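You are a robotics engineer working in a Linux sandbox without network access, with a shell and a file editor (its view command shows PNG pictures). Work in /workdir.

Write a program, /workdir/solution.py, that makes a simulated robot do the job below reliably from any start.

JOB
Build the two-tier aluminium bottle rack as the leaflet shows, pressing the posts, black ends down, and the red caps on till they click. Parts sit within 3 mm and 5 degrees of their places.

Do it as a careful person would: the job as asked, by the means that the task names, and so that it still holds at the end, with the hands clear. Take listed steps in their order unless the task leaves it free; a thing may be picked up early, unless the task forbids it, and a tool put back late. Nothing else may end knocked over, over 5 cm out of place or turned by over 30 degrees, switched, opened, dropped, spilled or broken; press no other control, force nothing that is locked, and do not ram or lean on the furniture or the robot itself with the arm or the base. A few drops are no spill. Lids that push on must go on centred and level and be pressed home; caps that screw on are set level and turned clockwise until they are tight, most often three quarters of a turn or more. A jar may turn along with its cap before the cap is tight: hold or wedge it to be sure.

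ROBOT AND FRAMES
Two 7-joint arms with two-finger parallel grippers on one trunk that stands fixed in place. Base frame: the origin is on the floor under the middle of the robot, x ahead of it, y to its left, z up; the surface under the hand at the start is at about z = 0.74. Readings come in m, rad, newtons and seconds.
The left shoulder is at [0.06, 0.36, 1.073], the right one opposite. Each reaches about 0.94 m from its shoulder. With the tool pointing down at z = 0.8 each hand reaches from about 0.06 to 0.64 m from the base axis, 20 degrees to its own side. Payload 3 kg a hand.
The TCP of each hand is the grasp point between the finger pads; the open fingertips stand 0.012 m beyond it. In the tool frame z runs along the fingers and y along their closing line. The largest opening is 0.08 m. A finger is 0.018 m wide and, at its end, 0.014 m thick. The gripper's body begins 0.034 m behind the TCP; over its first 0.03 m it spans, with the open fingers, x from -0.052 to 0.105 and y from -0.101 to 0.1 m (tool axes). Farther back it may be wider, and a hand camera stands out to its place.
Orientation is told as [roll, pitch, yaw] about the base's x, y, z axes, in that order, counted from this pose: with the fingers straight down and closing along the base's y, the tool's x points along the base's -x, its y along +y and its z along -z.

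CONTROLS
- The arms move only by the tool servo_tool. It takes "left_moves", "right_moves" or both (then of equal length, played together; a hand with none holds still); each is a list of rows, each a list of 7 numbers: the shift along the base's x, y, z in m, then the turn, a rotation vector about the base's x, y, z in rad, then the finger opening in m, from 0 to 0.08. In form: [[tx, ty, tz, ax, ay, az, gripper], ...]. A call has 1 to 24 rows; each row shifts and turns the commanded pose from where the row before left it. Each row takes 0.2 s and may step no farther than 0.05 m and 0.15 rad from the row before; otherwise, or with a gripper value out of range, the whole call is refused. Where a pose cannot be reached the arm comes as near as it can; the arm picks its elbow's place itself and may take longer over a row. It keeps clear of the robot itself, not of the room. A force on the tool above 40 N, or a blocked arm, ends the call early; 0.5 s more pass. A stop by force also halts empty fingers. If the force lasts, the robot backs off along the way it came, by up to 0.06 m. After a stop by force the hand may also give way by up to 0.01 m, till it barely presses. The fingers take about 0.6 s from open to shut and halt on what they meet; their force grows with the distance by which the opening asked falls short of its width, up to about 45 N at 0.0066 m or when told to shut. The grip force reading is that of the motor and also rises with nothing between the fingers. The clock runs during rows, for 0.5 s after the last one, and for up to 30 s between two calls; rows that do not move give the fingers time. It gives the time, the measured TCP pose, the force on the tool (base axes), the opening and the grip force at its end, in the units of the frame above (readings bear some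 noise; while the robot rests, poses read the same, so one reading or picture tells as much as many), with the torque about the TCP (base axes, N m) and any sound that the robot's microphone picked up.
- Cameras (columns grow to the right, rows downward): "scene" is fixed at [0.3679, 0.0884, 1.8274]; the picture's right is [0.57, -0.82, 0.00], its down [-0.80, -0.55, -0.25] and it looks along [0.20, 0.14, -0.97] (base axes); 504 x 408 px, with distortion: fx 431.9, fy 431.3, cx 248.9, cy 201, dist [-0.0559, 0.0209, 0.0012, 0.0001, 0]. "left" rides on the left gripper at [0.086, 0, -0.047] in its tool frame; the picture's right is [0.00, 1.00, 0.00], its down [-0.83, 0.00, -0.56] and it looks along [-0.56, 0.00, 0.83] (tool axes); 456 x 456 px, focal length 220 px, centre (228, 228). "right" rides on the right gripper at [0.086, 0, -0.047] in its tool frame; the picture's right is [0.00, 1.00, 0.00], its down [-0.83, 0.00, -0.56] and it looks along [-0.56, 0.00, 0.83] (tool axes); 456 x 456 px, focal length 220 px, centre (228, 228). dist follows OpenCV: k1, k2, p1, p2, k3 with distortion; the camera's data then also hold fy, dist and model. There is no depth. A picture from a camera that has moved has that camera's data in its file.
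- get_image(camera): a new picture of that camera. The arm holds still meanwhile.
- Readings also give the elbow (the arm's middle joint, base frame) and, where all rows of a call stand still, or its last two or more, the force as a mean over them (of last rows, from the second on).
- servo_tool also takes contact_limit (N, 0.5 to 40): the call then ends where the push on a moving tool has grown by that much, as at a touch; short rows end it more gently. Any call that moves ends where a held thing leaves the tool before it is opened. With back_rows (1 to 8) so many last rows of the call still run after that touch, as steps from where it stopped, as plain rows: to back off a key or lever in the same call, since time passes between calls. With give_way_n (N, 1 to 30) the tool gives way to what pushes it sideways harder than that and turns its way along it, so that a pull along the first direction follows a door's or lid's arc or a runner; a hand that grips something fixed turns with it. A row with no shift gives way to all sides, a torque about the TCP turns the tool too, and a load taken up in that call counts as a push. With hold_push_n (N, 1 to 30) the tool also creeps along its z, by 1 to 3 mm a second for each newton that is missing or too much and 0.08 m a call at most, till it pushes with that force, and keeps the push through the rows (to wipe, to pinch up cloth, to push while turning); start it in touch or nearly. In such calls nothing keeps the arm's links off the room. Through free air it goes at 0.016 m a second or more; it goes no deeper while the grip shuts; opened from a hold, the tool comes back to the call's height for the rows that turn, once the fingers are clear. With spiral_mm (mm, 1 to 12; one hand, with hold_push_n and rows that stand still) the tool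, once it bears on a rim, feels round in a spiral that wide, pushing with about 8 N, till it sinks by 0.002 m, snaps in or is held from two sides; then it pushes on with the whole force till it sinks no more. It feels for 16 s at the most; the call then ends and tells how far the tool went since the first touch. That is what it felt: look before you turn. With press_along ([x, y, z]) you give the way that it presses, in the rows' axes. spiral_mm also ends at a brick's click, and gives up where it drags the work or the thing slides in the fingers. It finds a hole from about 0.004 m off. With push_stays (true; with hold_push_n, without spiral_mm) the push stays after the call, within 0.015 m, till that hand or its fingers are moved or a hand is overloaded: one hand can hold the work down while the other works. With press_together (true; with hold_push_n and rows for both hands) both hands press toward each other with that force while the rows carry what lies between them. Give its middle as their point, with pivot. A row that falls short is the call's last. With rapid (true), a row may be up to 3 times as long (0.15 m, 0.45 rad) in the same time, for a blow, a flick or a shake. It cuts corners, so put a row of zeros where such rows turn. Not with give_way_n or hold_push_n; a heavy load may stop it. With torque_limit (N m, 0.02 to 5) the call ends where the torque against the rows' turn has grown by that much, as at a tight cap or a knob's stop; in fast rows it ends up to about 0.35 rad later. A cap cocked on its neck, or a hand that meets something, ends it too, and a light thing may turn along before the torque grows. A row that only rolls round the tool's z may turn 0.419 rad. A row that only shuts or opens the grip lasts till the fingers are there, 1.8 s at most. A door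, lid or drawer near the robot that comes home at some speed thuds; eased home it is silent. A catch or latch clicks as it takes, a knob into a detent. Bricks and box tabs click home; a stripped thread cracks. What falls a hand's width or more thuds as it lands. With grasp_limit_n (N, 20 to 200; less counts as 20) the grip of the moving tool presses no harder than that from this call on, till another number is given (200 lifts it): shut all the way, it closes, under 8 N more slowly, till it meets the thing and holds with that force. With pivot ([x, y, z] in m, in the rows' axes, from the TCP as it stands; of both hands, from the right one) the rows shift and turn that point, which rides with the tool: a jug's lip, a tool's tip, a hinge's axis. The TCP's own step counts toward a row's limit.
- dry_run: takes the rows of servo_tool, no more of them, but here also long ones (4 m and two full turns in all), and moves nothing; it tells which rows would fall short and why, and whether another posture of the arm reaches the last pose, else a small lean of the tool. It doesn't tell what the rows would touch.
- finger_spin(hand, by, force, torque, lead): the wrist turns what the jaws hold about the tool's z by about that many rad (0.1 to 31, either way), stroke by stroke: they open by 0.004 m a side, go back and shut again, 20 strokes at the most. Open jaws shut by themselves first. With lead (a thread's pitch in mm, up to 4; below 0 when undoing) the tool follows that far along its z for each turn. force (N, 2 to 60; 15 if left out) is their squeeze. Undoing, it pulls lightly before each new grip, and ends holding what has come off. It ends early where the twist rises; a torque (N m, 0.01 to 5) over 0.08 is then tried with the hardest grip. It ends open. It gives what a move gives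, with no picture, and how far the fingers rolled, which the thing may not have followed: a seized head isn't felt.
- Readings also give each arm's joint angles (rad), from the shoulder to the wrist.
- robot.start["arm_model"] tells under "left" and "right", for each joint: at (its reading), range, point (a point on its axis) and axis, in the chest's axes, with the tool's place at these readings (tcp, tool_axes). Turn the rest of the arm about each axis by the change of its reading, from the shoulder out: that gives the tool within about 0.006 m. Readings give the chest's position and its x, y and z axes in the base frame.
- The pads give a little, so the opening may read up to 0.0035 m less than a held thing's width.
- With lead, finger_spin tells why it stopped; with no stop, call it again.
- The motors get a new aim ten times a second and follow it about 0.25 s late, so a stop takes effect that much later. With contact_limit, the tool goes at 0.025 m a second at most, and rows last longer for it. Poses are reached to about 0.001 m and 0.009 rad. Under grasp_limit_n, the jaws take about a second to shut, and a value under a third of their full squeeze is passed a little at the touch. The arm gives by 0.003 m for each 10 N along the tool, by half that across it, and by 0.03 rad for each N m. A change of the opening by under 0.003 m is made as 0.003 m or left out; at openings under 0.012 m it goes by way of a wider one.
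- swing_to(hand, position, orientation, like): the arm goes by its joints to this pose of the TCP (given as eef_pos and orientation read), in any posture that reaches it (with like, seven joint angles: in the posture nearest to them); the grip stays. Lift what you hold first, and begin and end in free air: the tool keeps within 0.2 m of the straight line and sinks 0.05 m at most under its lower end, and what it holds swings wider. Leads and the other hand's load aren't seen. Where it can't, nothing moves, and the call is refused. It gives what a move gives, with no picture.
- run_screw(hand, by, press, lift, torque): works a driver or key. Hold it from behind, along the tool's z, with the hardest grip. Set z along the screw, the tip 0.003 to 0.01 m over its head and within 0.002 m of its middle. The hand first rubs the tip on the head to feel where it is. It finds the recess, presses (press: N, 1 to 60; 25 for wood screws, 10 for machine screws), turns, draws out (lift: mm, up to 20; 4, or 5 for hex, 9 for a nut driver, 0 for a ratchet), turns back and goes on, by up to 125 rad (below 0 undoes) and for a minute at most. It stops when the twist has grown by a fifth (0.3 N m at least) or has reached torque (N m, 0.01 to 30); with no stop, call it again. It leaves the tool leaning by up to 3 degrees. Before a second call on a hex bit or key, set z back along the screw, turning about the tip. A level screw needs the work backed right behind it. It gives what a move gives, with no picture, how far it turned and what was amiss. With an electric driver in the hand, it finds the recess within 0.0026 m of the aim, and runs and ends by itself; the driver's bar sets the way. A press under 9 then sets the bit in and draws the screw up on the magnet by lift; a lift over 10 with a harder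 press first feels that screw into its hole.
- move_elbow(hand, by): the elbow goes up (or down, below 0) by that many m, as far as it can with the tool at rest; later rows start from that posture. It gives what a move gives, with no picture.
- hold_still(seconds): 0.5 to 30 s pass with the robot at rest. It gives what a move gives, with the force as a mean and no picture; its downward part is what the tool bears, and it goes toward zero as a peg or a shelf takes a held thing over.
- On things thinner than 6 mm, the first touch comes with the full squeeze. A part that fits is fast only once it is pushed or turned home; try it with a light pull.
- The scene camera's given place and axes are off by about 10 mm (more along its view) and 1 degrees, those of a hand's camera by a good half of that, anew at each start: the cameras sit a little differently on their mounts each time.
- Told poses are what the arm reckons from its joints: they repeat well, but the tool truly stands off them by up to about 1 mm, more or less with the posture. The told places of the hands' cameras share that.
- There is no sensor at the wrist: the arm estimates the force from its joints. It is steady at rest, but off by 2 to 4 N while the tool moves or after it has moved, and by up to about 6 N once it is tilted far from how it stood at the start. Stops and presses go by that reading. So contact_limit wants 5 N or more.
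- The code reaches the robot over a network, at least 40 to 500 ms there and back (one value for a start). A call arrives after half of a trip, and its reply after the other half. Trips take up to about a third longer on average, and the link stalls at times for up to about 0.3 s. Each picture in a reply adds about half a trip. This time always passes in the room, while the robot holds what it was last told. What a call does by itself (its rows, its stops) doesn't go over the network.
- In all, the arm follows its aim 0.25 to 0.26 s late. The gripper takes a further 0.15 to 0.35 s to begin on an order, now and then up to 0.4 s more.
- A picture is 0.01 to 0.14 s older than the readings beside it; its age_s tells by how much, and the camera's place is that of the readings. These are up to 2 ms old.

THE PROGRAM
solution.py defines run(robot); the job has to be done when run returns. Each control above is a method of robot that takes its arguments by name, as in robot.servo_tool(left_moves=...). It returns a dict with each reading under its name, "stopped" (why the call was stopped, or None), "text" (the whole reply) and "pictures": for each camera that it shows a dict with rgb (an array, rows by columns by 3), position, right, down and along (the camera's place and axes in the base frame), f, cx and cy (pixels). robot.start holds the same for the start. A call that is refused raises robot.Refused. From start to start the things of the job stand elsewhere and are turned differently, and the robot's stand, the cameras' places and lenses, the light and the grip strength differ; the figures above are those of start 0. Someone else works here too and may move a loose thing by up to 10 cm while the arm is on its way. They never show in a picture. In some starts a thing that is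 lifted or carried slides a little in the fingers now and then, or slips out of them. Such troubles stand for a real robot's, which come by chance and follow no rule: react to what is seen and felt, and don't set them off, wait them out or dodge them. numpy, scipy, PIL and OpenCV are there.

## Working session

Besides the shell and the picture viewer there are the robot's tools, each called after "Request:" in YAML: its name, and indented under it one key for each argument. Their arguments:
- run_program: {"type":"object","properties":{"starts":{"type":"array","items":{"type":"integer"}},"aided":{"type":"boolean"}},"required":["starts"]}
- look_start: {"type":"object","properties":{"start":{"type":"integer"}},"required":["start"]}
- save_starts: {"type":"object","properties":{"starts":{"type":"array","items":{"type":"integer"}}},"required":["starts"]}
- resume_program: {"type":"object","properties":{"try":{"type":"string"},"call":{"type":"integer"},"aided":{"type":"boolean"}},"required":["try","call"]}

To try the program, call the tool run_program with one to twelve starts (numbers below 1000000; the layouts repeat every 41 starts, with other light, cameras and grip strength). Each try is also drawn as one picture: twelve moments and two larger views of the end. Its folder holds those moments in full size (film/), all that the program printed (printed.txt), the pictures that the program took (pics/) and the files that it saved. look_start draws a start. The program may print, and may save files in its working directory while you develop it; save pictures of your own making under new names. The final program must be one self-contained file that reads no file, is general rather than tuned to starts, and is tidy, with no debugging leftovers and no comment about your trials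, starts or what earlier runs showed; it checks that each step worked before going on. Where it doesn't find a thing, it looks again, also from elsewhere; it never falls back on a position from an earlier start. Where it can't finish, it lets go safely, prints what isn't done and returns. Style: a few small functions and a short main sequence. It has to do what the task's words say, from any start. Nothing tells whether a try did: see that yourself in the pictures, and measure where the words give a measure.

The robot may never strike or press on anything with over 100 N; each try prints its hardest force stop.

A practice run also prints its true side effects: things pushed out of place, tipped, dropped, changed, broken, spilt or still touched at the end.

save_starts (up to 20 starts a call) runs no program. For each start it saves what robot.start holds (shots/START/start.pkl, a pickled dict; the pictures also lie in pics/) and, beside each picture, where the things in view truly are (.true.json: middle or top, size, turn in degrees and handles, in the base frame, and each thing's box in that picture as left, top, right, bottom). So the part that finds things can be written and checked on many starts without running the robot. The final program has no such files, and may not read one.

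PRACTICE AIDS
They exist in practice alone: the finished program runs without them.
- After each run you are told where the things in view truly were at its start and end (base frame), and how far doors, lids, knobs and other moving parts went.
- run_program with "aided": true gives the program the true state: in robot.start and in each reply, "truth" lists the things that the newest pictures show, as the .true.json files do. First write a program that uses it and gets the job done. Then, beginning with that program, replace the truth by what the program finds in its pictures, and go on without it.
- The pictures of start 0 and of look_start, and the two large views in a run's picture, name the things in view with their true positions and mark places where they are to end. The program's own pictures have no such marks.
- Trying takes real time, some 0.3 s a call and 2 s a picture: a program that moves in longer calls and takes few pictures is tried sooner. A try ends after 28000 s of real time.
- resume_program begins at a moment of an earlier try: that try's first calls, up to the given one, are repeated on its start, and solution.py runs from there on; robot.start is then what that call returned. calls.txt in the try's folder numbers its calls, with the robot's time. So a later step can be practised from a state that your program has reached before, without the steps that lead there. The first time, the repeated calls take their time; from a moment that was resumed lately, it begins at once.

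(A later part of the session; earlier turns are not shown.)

```bash
cd /workdir; cat > t1.py <<'E'
import pickle,numpy as np,cv2
s=pickle.load(open('shots/0/start.pkl','rb'))
def ray(p,u,v):
    x=(u-p['cx'])/p['f']; y=(v-p['cy'])/p.get('fy',p['f'])
    return np.array(p['position']), x*np.array(p['right'])+y*np.array(p['down'])+np.array(p['along'])
def hit(p,u,v,z):
    o,d=ray(p,u,v); return o+d*(z-o[2])/d[2]
p=s['pictures']['scene']
print(hit(p,1078/3,460/3,0.74))
for z in (0.95,1.0,1.05): print(hit(p,1272/3,182/3,z))
p=s['pictures']['left']
print(hit(p,120,285,0.74),hit(p,340,283,0.74))
E
python3 t1.py
```

```text
[0.87134943 0.07566649 0.74      ]
[1.05136844 0.07183518 0.95      ]
[1.01241993 0.07277915 1.        ]
[0.97347142 0.07372313 1.05      ]
[0.8496072  0.03367012 0.74      ] [0.84315963 0.47795916 0.74      ]
```

```bash
cd /workdir; cat > lib0.py <<'E'
import numpy as np, cv2, pickle
from scipy.spatial.transform import Rotation as Rot
R0=np.diag([-1.,1,-1])
def ori(roll=0,pitch=0,yaw=0): return Rot.from_euler('xyz',[roll,pitch,yaw]).as_matrix()@R0
class Arm:
    def __init__(s,robot,hand):
        s.robot=robot; s.hand=hand; s.read(robot.start); s.grip=s.r[hand+'_finger_gap']; s.grip=min(0.08,s.grip)
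    def read(s,r):
        s.r=r; s.p=np.array(r[s.hand+'_eef_pos']); s.R=ori(*r[s.hand+'_orientation']); s.f=np.array(r[s.hand+'_ft_force']); s.gap=r[s.hand+'_finger_gap']
    def go(s,p=None,R=None,grip=None,step=0.04,verbose=True,**kw):
        p=s.p if p is None else np.array(p,float); R=s.R if R is None else R
        if grip is not None: s.grip=grip
        d=p-s.p; w=Rot.from_matrix(R@s.R.T).as_rotvec()
        n=int(max(1,np.ceil(np.linalg.norm(d)/step),np.ceil(np.linalg.norm(w)/0.14)))
        rows=[[*(d/n),*(w/n),s.grip]]*n
        rows=[[float(x) for x in r] for r in rows]
        for i in range(0,n,24):
            r=s.robot.servo_tool(**{s.hand+'_moves':rows[i:i+24]},**kw); s.read(r)
            if r['stopped']: break
        if verbose: print('go',s.hand,np.round(p,4),'->',s.p,r[s.hand+'_orientation'],'F',s.f,'gap',s.gap,r['stopped'],r['clock'])
        return r
    def pic(s,name=None):
        r=s.robot.get_image(camera=s.hand); p=r['pictures'][s.hand]
        if name: pickle.dump((p,r.get('truth'),s.p,s.R,s.gap),open(name+'.pkl','wb'))
        return p
E
cat lib0.py > solution.py; cat >> solution.py <<'E'
def run(robot):
    L=Arm(robot,'left')
    print(robot.start.get('truth'))
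    R=ori(0,-0.6,0)
    n=np.array([-0.93,0,0.37]); up=np.array([0.37,0,0.93])
    k=0
    for h,ys in ((0.22,(0.39,0.31,0.23,0.15)),(0.14,(0.15,0.23,0.31,0.39)),(0.07,(0.39,0.2))):
        for y in ys:
            c=np.array([0.86,y,0.74])+up*h+n*(0.125 if h>0.1 else 0.2)
            r=L.go(c-R@np.array([0.086,0,-0.047]),R)
            if k==0: print(r['text'],r.keys(),r['pictures'].keys())
            L.pic(f'p{k}'); k+=1
    L.go([0.6,0.25,1.0],ori())
E
```

```text
(no output)
```

Request:
run_program:
  starts: [0]
  aided: true

```text
start 0: the program ran to its end; ended at 25 s after 21 calls; force stops 0; side effects: none; picture: runs/004_start0/film.png
truly, at the start (base frame, m): rack base frame middle [0.676, 0.233, 0.765], turned -18.0 degrees; rack shelf middle [0.491, 0.553, 0.767], turned -76.0 degrees; rack shelf middle [0.729, 0.573, 0.773], turned -92.0 degrees; corner joint middle [0.646, 0.017, 0.775], turned -83.0 degrees; corner joint middle [0.654, -0.045, 0.775], turned -83.0 degrees; corner joint middle [0.662, -0.106, 0.775], turned -83.0 degrees; corner joint middle [0.67, -0.168, 0.775], turned -83.0 degrees; long rail middle [0.556, -0.065, 0.754], turned -83.0 degrees; short rail middle [0.595, 0.0, 0.754], turned -83.0 degrees; long rail middle [0.509, -0.071, 0.754], turned -83.0 degrees; short rail middle [0.61, -0.119, 0.754], turned -83.0 degrees; back guard rail middle [0.704, -0.069, 0.763], turned -83.0 degrees; long post middle [0.742, 0.05, 0.794], turned -83.0 degrees; long post middle [0.747, 0.005, 0.794], turned -83.0 degrees; long post middle [0.753, -0.04, 0.794], turned -83.0 degrees; long post middle [0.759, -0.084, 0.794], turned -83.0 degrees
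truly, at the end (base frame, m): rack base frame middle [0.676, 0.233, 0.765], turned -18.0 degrees; rack shelf middle [0.491, 0.553, 0.767], turned -76.0 degrees; rack shelf middle [0.729, 0.573, 0.773], turned -92.0 degrees; corner joint middle [0.646, 0.017, 0.775], turned -83.0 degrees; corner joint middle [0.654, -0.045, 0.775], turned -83.0 degrees; corner joint middle [0.662, -0.106, 0.775], turned -83.0 degrees; corner joint middle [0.67, -0.168, 0.775], turned -83.0 degrees; long rail middle [0.556, -0.065, 0.754], turned -83.0 degrees; short rail middle [0.595, 0.0, 0.754], turned -83.0 degrees; long rail middle [0.509, -0.071, 0.754], turned -83.0 degrees; short rail middle [0.61, -0.119, 0.754], turned -83.0 degrees; back guard rail middle [0.704, -0.069, 0.763], turned -83.0 degrees; long post middle [0.742, 0.05, 0.794], turned -83.0 degrees; long post middle [0.747, 0.005, 0.794], turned -83.0 degrees; long post middle [0.753, -0.04, 0.794], turned -83.0 degrees; long post middle [0.759, -0.084, 0.794], turned -83.0 degrees
 [0.9227 0.39   1.0006] -> [0.9232 0.3902 0.9997] [-0.002, -0.595, 0.003] F [3.  1.6 0.6] gap 0.08 None 2.8
clock: 2.8
left_eef_pos: [0.9232, 0.3902, 0.9997]
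left_orientation: [-0.002, -0.595, 0.003]
left_ft_force: [3.0, 1.6, 0.6]
left_moment: [-0.08, 0.18, 0.09]
left_finger_gap: 0.08
left_finger_force: 0.0
left_joint angles: [-0.065, 0.862, 0.044, 1.164, -0.012, 0.522, -0.035]
left_elbow: [0.353, 0.3759, 1.216]
right_eef_pos: [0.5147, -0.2072, 1.0893]
right_orientation: [0.0, 0.0, 0.002]
right_ft_force: [-0.9, -0.8, -0.5]
right_moment: [0.08, -0.09, 0.02]
right_finger_gap: 0.08
right_finger_force: 0.0
right_joint angles: [0.192, -0.218, 0.126, 2.265, 0.031, 1.094, 0.298]
right_elbow: [0.0689, -0.348, 1.3988]
left joints allow a turn about the tool's z of: [4.014, -2.443]
chest position: [0.0002, -0.0, 1.0729]
chest axes: [[1.0, 0.0, -0.0001], [0.0, 1.0, -0.0001], [0.0001, 0.0001, 1.0]] dict_keys(['stopped', 'text', 'clock', 'left_eef_pos', 'left_orientation', 'left_ft_force', 'left_moment', 'left_finger_gap', 'left_finger_force', 'left_joint angles', 'left_elbow', 'right_eef_pos', 'right_orientation', 'right_ft_force', 'right_moment', 'right_finger_gap', 'right_finger_force', 'right_joint angles', 'right_elbow', "left joints allow a turn about the tool's z of", 'chest position', 'chest axes', 'truth', 'pictures']) dict_keys([])
go left [0.9227 0.31   1.0006] -> [0.9225 0.31   1.0005] [0.005, -0.6, 0.0] F [ 2.1  0.4 -1. ] gap 0.08 None 4.9
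go left [0.9227 0.23   1.0006] -> [0.9232 0.2291 1.001 ] [-0.005, -0.606, -0.002] F [1.2 1.1 1.4] gap 0.08 None 7.1
go left [0.9227 0.15   1.0006] -> [0.9226 0.1509 1.0011] [0.004, -0.6, -0.003] F [ 1.9  2.8 -1.2] gap 0.08 None 9.0
go left [0.8931 0.15   0.9262] -> [0.8926 0.149  0.9261] [0.003, -0.602, -0.003] F [1.1 1.9 0.8] gap 0.08 None 11.0
go left [0.8931 0.23   0.9262] -> [0.8936 0.2307 0.9255] [-0.002, -0.595, 0.0] F [1.5 1.4 0.6] gap 0.08 None 13.3
go left [0.8931 0.31   0.9262] -> [0.8928 0.3099 0.9265] [-0.005, -0.602, 0.003] F [1.7 2.  0.6] gap 0.08 None 15.2
go left [0.8931 0.39   0.9262] -> [0.8927 0.3893 0.9261] [-0.003, -0.602, 0.001] F [ 0.6  0.4 -0.5] gap 0.08 None 17.2
go left [0.7974 0.39   0.8889] -> [0.7973 0.3899 0.8894] [0.007, -0.602, 0.0] F [2.5 1.9 0.4] gap 0.08 None 19.4
go left [0.7974 0.2    0.8889] -> [0.7975 0.2007 0.8885] [0.004, -0.597, 0.0] F [ 1.8  1.9 -0.2] gap 0.08 None 21.8
go left [0.6  0.25 1.  ] -> [0.6002 0.2497 1.0002] [-0.007, -0.002, 0.003] F [2.  0.2 0.4] gap 0.08 None 24.5
```

```bash
cd /workdir; ls runs/004_start0 runs/004_start0/*/ | head -60; cat > show.py <<'E'
import sys,pickle,cv2,numpy as np
def load(f):
    return pickle.load(open(f,'rb'))
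def mont(ims,cols,out):
    h=max(i.shape[0] for i in ims); w=max(i.shape[1] for i in ims)
    ims=[cv2.copyMakeBorder(i,0,h-i.shape[0],0,w-i.shape[1],0) for i in ims]
    while len(ims)%cols: ims.append(np.zeros_like(ims[0]))
    cv2.imwrite(out,np.vstack([np.hstack(ims[i:i+cols]) for i in range(0,len(ims),cols)]))
if __name__=='__main__':
    out,cols,sc=sys.argv[1],int(sys.argv[2]),float(sys.argv[3])
    ims=[]
    for f in sys.argv[4:]:
        im=load(f)[0]['rgb'][:,:,::-1] if f.endswith('pkl') else cv2.imread(f)
        if im.shape[0]==im.shape[1]: im=im[::-1,::-1]
        ims.append(cv2.resize(np.ascontiguousarray(im),None,fx=sc,fy=sc,interpolation=cv2.INTER_CUBIC))
    mont(ims,cols,out)
E
D=$(dirname $(find runs/004_start0 -name p0.pkl)); python3 show.py v/m.png 2 2 $D/p{0,1,2,3}.pkl;  python3 show.py v/m2.png 2 2 $D/p{7,6,5,4}.pkl; python3 show.py v/m3.png 2 2 $D/p{8,9}.pkl
```

```text
runs/004_start0:
calls.txt
film
film.png
p0.pkl
p1.pkl
p2.pkl
p3.pkl
p4.pkl
p5.pkl
p6.pkl
p7.pkl
p8.pkl
p9.pkl
pics
printed.txt
solution.py

runs/004_start0/film/:
00_0s.png
01_0s.png
02_5s.png
03_5s.png
04_11s.png
05_11s.png
06_17s.png
07_17s.png
08_24s.png
09_24s.png
10_25s.png
11_25s.png

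runs/004_start0/pics/:
000_left.json
000_left.png
000_right.json
000_right.png
000_scene.json
000_scene.png
002_left.json
002_left.png
004_left.json
004_left.png
007_left.json
007_left.png
009_left.json
009_left.png
012_left.json
012_left.png
014_left.json
014_left.png
016_left.json
016_left.png
019_left.json
019_left.png
021_left.json
021_left.png
023_left.json
023_left.png
```

View /workdir/v/m.png

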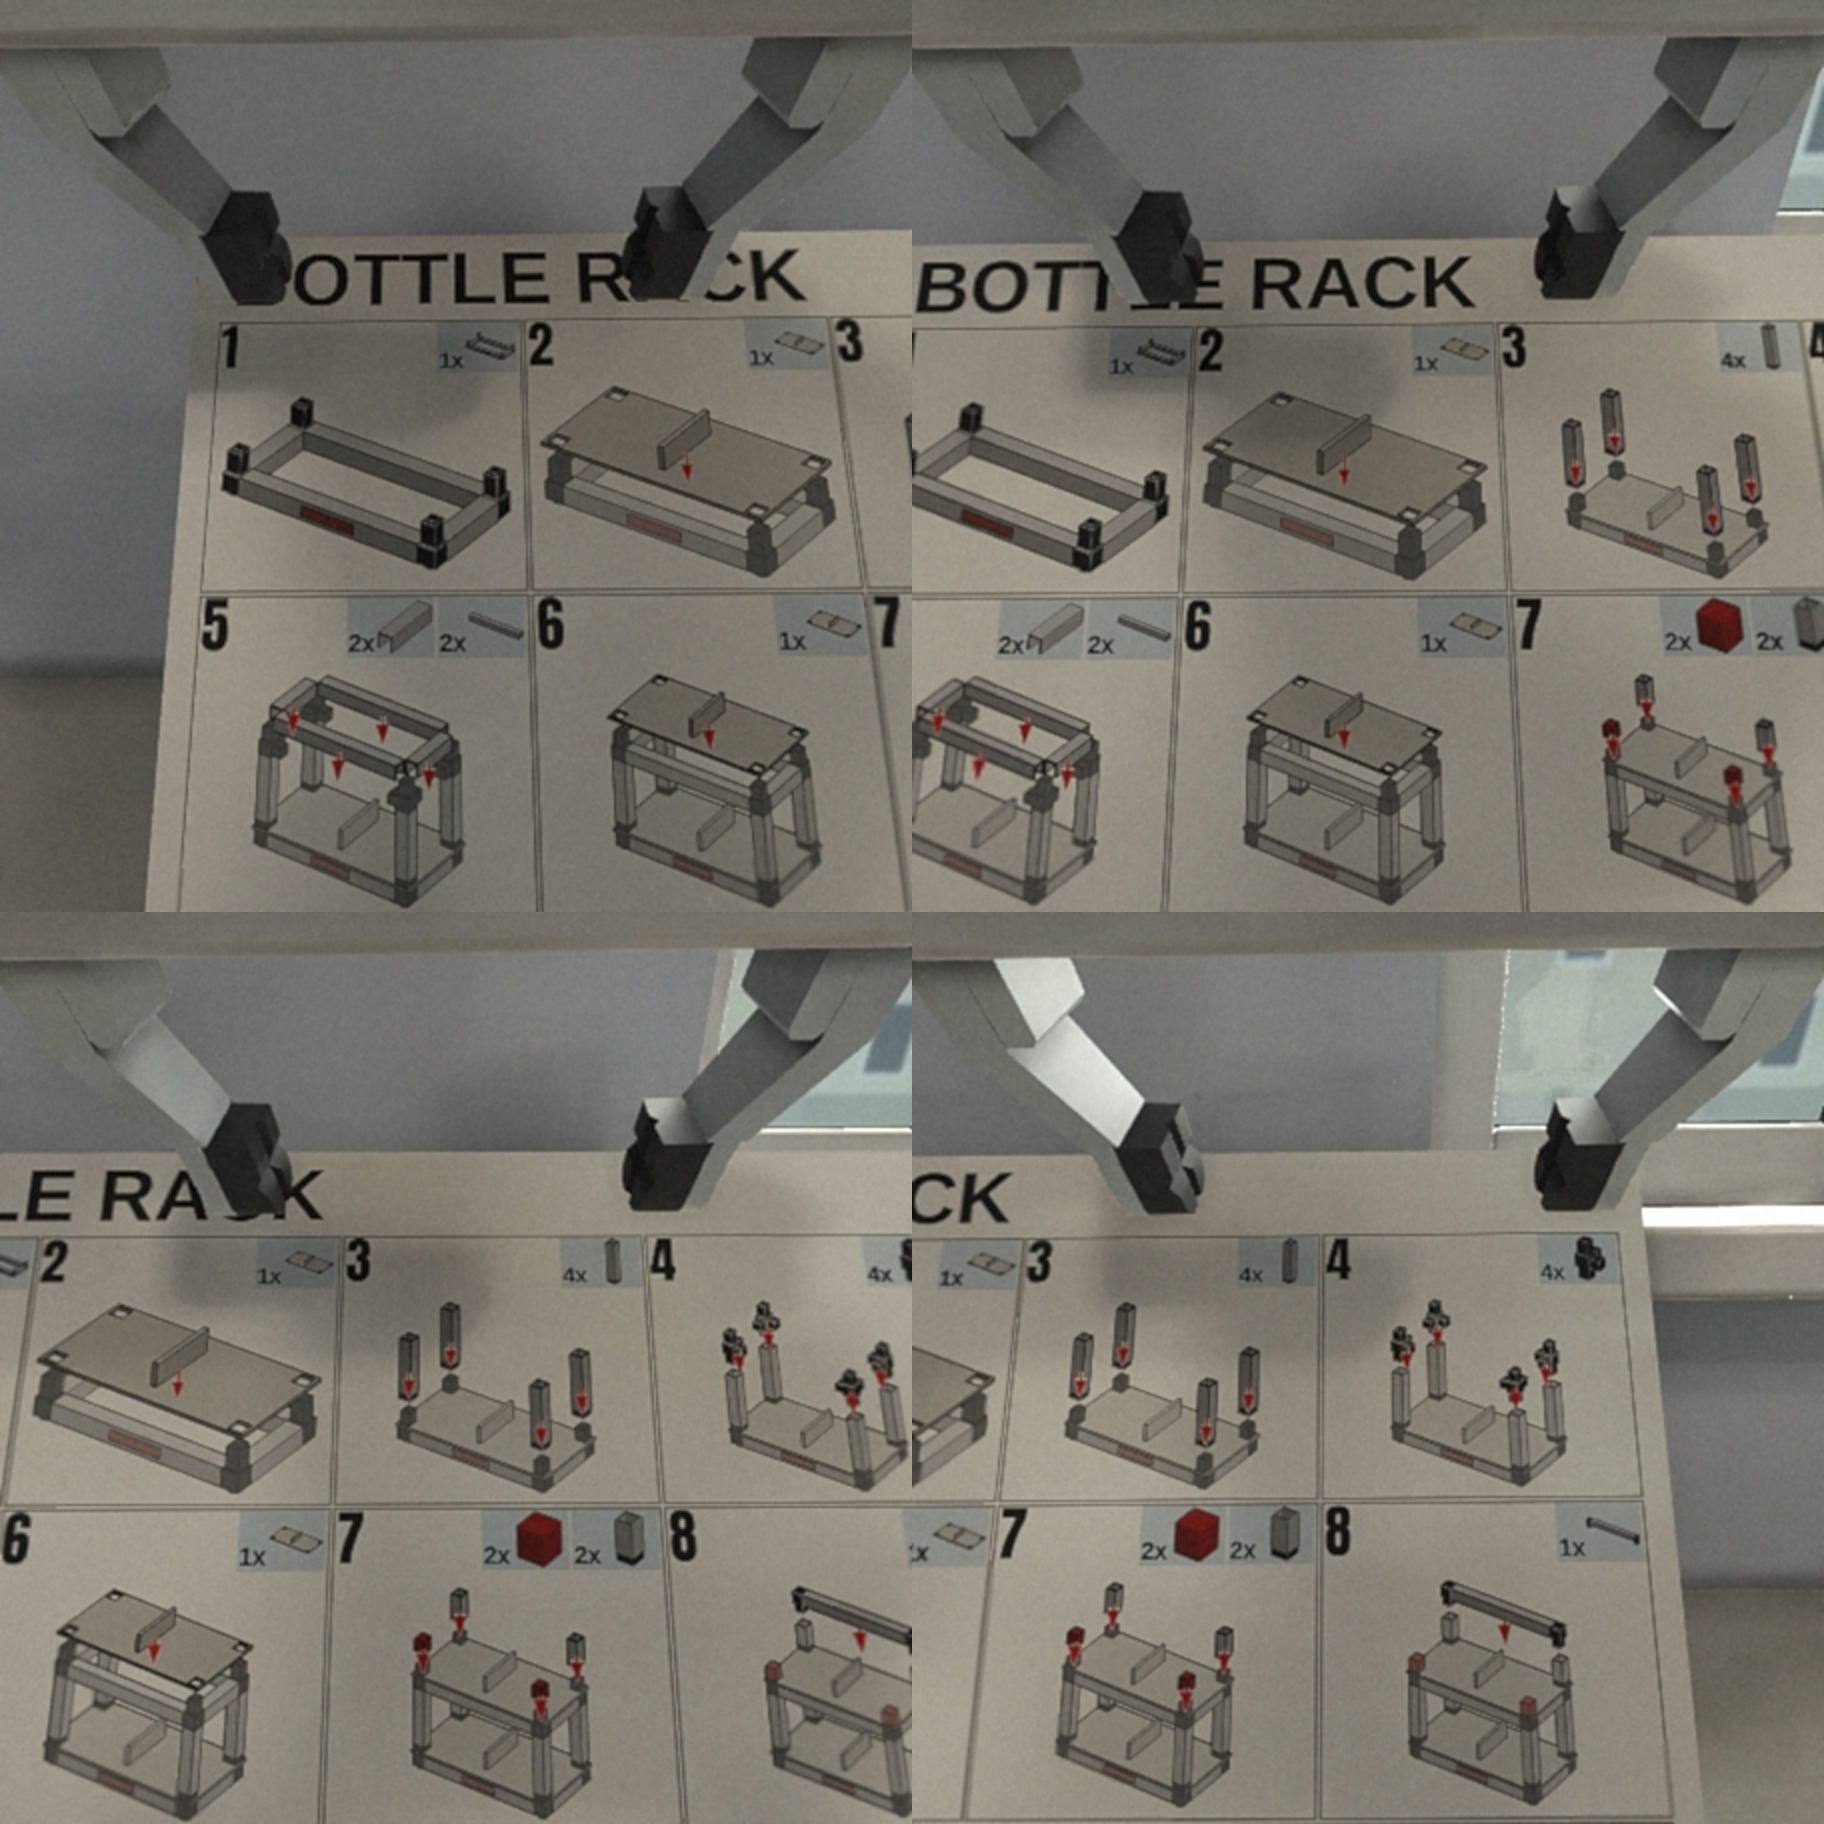

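View /workdir/v/m2.png

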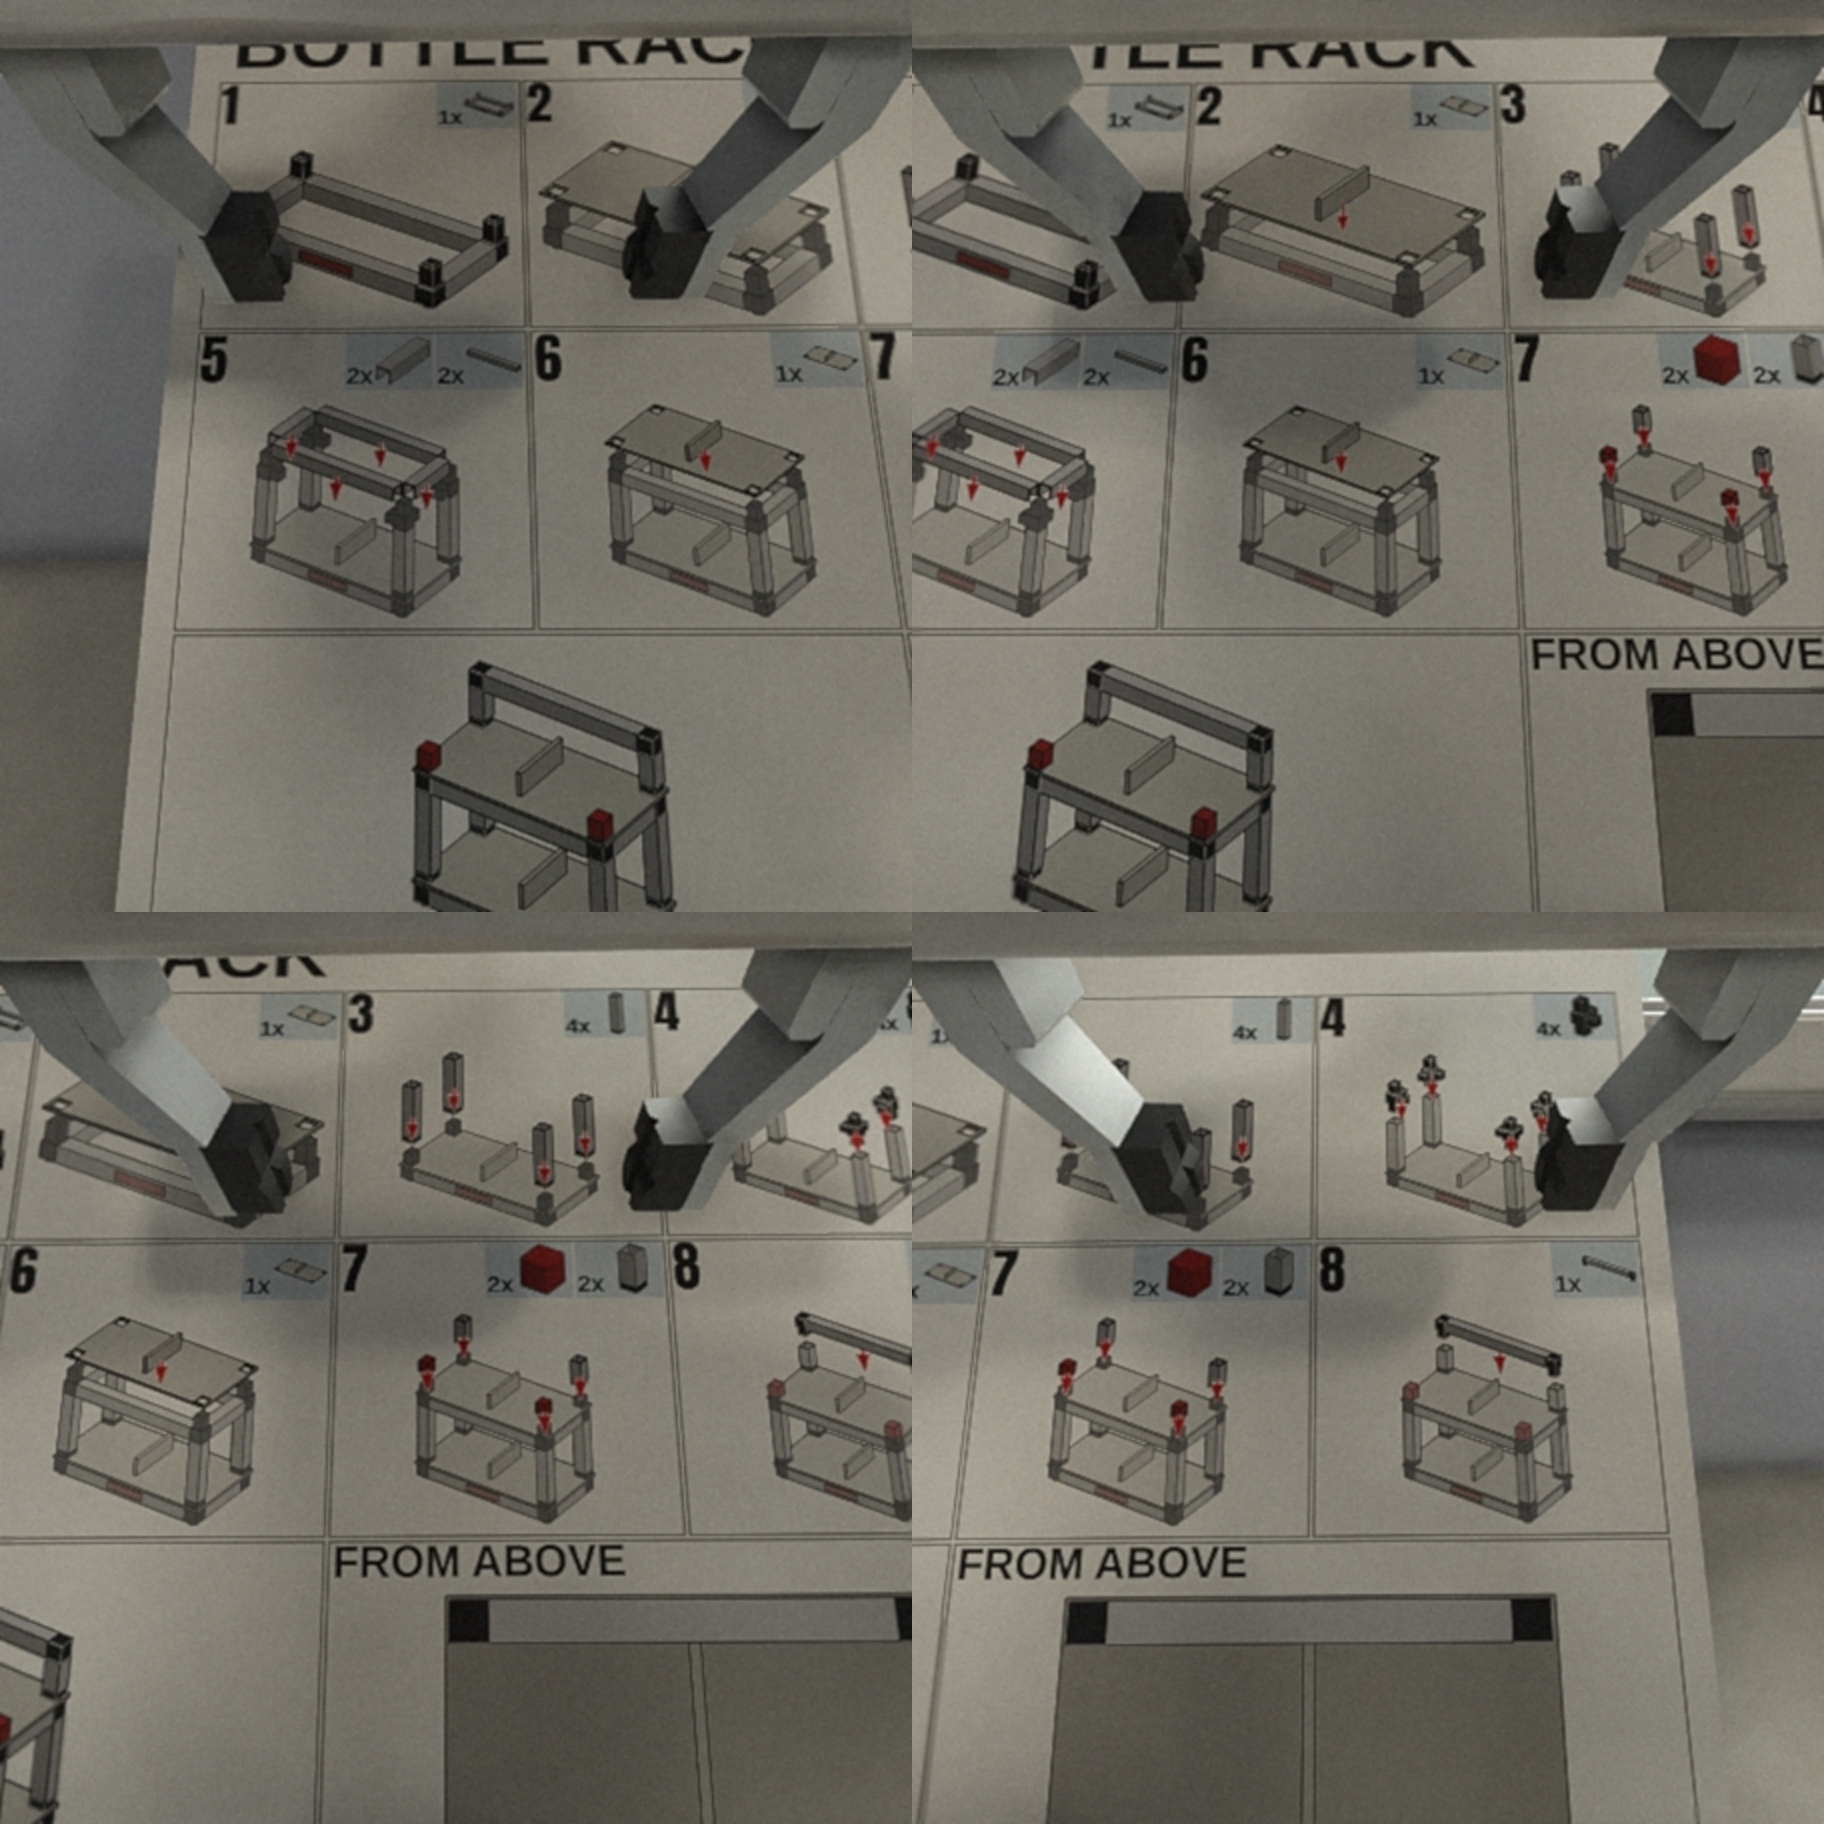

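```bash
cd /workdir; head -c 900 runs/004_start0/printed.txt; echo; cat runs/004_start0/calls.txt | head -5; cat lib0.py > solution.py; cat >> solution.py <<'E'
CAM=np.array([0.086,0,-0.047]); ALONG=np.array([-0.5622,0,0.827])
def view(A,t,dist,pitch,yaw,name):
    R=ori(0,pitch,yaw)
    c=np.array(t)-R@ALONG*dist
    A.go(c-R@CAM,R)
    A.pic(name)
def run(robot):
    L=Arm(robot,'left'); Rr=Arm(robot,'right')
    view(L,[0.676,0.233,0.77],0.22,0.597,0,'b0')
    view(L,[0.676,0.233,0.77],0.2,0.597,-1.0,'b1')
    view(L,[0.56,0.27,0.77],0.15,0,0,'b2')
    view(L,[0.56,0.27,0.77],0.13,0.597,0,'b3')
    view(L,[0.56,0.27,0.77],0.14,-0.4,0,'b4')
    view(L,[0.729,0.573,0.77],0.18,0.597,0,'s0')
    view(L,[0.729,0.573,0.77],0.18,0.,0,'s1')
    view(L,[0.491,0.553,0.77],0.18,0.597,0,'s2')
    view(L,[0.5,0.553,0.77],0.18,0.0,0,'s3')
    L.go([0.5,0.5,1.05],ori())
    view(Rr,[0.63,-0.07,0.76],0.25,0.597,0,'t0')
    view(Rr,[0.65,-0.02,0.79],0.13,0.597,0,'t1')
    view(Rr,[0.66,-0.14,0.79],0.13,0.597,0,'t2')
    view(Rr,[0.66,-0.14,0.79],0.14,0.,0,'t3')
    view(Rr,[0.65,-0.02,0.79],0.16,0.,0,'t4')
    Rr.go([0.6,-0.25,0.95])
    view(Rr,[0.62,-0.19,0.77],0.14,0.,1.57,'t5')
    view(Rr,[0.72,-0.19,0.78],0.14,-0.3,1.57,'t6')
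    Rr.go([0.55,-0.25,0.95],ori())
E
```

```text
[{'name': 'rack base frame', 'centre': [0.676, 0.233, 0.765], 'size': [0.24, 0.12, 0.05], 'yaw': -18.0, 'tilt': 0, 'foot_top_z': [0.74, 0.79]}, {'name': 'rack shelf', 'centre': [0.491, 0.553, 0.767], 'size': [0.244, 0.124, 0.03], 'yaw': -76.0, 'tilt': 8, 'foot_top_z': [0.74, 0.795]}, {'name': 'rack shelf', 'centre': [0.729, 0.573, 0.773], 'size': [0.244, 0.124, 0.03], 'yaw': -92.0, 'tilt': 0, 'foot_top_z': [0.758, 0.788]}, {'name': 'corner joint', 'centre': [0.646, 0.017, 0.775], 'size': [0.034, 0.034, 0.062], 'yaw': -83.0, 'tilt': 0, 'foot_top_z': [0.744, 0.806]}, {'name': 'corner joint', 'centre': [0.654, -0.045, 0.775], 'size': [0.034, 0.034, 0.062], 'yaw': -83.0, 'tilt': 0, 'foot_top_z': [0.744, 0.806]}, {'name': 'corner joint', 'centre': [0.662, -0.106, 0.775], 'size': [0.034, 0.034, 0.062], 'yaw': -83.0, 'tilt': 0, 'foot_top_z': [0.744, 0.806]}, {'name': 'corner joint', 'centre': [
1 2.8 s servo_tool
2 3.2 s get_image
3 4.9 s servo_tool
4 5.3 s get_image
5 7.1 s servo_tool
```

Request:
run_program:
  starts: [0]
  aided: true

```text
start 0: the program ran to its end; ended at 51 s after 35 calls; force stops 0; side effects: none; picture: runs/005_start0/film.png
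truly, at the start (base frame, m): rack base frame middle [0.676, 0.233, 0.765], turned -18.0 degrees; rack shelf middle [0.491, 0.553, 0.767], turned -76.0 degrees; rack shelf middle [0.729, 0.573, 0.773], turned -92.0 degrees; corner joint middle [0.646, 0.017, 0.775], turned -83.0 degrees; corner joint middle [0.654, -0.045, 0.775], turned -83.0 degrees; corner joint middle [0.662, -0.106, 0.775], turned -83.0 degrees; corner joint middle [0.67, -0.168, 0.775], turned -83.0 degrees; long rail middle [0.556, -0.065, 0.754], turned -83.0 degrees; short rail middle [0.595, 0.0, 0.754], turned -83.0 degrees; long rail middle [0.509, -0.071, 0.754], turned -83.0 degrees; short rail middle [0.61, -0.119, 0.754], turned -83.0 degrees; back guard rail middle [0.704, -0.069, 0.763], turned -83.0 degrees; long post middle [0.742, 0.05, 0.794], turned -83.0 degrees; long post middle [0.747, 0.005, 0.794], turned -83.0 degrees; long post middle [0.753, -0.04, 0.794], turned -83.0 degrees; long post middle [0.759, -0.084, 0.794], turned -83.0 degrees
truly, at the end (base frame, m): rack base frame middle [0.676, 0.233, 0.765], turned -18.0 degrees; rack shelf middle [0.491, 0.553, 0.767], turned -76.0 degrees; rack shelf middle [0.729, 0.573, 0.773], turned -92.0 degrees; corner joint middle [0.646, 0.017, 0.775], turned -83.0 degrees; corner joint middle [0.654, -0.045, 0.775], turned -83.0 degrees; corner joint middle [0.662, -0.106, 0.775], turned -83.0 degrees; corner joint middle [0.67, -0.168, 0.775], turned -83.0 degrees; long rail middle [0.556, -0.065, 0.754], turned -83.0 degrees; short rail middle [0.595, 0.0, 0.754], turned -83.0 degrees; long rail middle [0.509, -0.071, 0.754], turned -83.0 degrees; short rail middle [0.61, -0.119, 0.754], turned -83.0 degrees; back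 guard rail middle [0.704, -0.069, 0.763], turned -83.0 degrees; long post middle [0.742, 0.05, 0.794], turned -83.0 degrees; long post middle [0.747, 0.005, 0.794], turned -83.0 degrees; long post middle [0.753, -0.04, 0.794], turned -83.0 degrees; long post middle [0.759, -0.084, 0.794], turned -83.0 degrees
go left [0.7207 0.233  0.9028] -> [0.7212 0.233  0.9036] [-0.004, 0.592, -0.004] F [-2.2 -0.8  1.4] gap 0.08 None 2.0
go left [0.7001 0.1954 0.8828] -> [0.7008 0.1952 0.8823] [0.0, 0.604, -0.998] F [-0.5  0.4  1.5] gap 0.08 None 5.0
go left [0.5617 0.27   0.847 ] -> [0.5607 0.2696 0.8471] [0.005, -0.006, 0.004] F [0.7 0.5 0.2] gap 0.08 None 8.4
go left [0.6047 0.27   0.8128] -> [0.6039 0.2698 0.8123] [-0.003, 0.606, -0.007] F [-2.6 -0.3  1.4] gap 0.08 None 10.9
go left [0.5399 0.27   0.8362] -> [0.54   0.2695 0.8367] [-0.004, -0.405, 0.002] F [2.  0.5 0.2] gap 0.08 None 14.1
go left [0.7737 0.573  0.8628] -> [0.744  0.5357 0.8589] [0.002, 0.468, -0.003] F [-0.3 -0.6 -0.4] gap 0.08 None 18.0
go left [0.7138 0.573  0.8719] -> [0.7141 0.5718 0.872 ] [0.002, 0.002, 0.0] F [-0.4  1.1 -0.4] gap 0.08 None 20.6
go left [0.5357 0.553  0.8628] -> [0.5357 0.5537 0.8633] [-0.004, 0.593, 0.0] F [-1.6 -0.4  1.5] gap 0.08 None 23.1
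go left [0.4848 0.553  0.8719] -> [0.4845 0.5533 0.8711] [0.0, 0.005, 0.003] F [1.1 1.2 1.4] gap 0.08 None 25.4
go left [0.5  0.5  1.05] -> [0.5003 0.4988 1.0503] [0.002, 0.002, 0.002] F [-0.5  1.2  0.3] gap 0.08 None 27.9
go right [ 0.6747 -0.07    0.9228] -> [ 0.6746 -0.0696  0.9231] [0.004, 0.594, 0.002] F [-1.4 -1.5  3.4] gap 0.08 None 30.4
go right [ 0.6947 -0.02    0.8328] -> [ 0.6774 -0.0599  0.9022] [-0.002, 0.599, 0.0] F [-0.7 -1.3  1.2] gap 0.08 None 32.1
go right [ 0.7047 -0.14    0.8328] -> [ 0.7043 -0.1406  0.8333] [0.002, 0.599, 0.0] F [-2.8 -2.6  1.8] gap 0.08 None 34.1
go right [ 0.6673 -0.14    0.8588] -> [ 0.6671 -0.1401  0.8589] [-0.002, -0.009, -0.005] F [-0.5 -1.2 -1. ] gap 0.08 None 36.7
go right [ 0.646  -0.02    0.8753] -> [ 0.6466 -0.0205  0.8742] [-0.002, 0.005, -0.002] F [-1.  -1.8 -0.2] gap 0.08 None 38.9
go right [ 0.6  -0.25  0.95] -> [ 0.5991 -0.2492  0.95  ] [0.002, 0.007, 0.003] F [-0.5 -0.9 -0.2] gap 0.08 None 41.8
go right [ 0.62   -0.1827  0.8388] -> [ 0.62   -0.1831  0.8393] [0.002, 0.003, 1.574] F [-0.9 -0.2  0.5] gap 0.08 None 45.0
go right [ 0.72   -0.2034  0.8479] -> [ 0.7194 -0.2042  0.8475] [-0.002, -0.3, 1.567] F [-2.6 -0.7 -0.5] gap 0.08 None 47.2
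go right [ 0.55 -0.25  0.95] -> [ 0.5505 -0.2497  0.9497] [0.0, -0.009, -0.004] F [-0.7 -0.5 -0.2] gap 0.08 None 51.1
```

```bash
cd /workdir; D=runs/005_start0; python3 show.py v/m.png 2 1.6 $D/b{0,2,3,4}.pkl;  python3 show.py v/m2.png 2 1.6 $D/s{0,1,2,3}.pkl; python3 show.py v/m3.png 2 1.8 $D/t{0,2,3,5}.pkl
```

```text
(no output)
```

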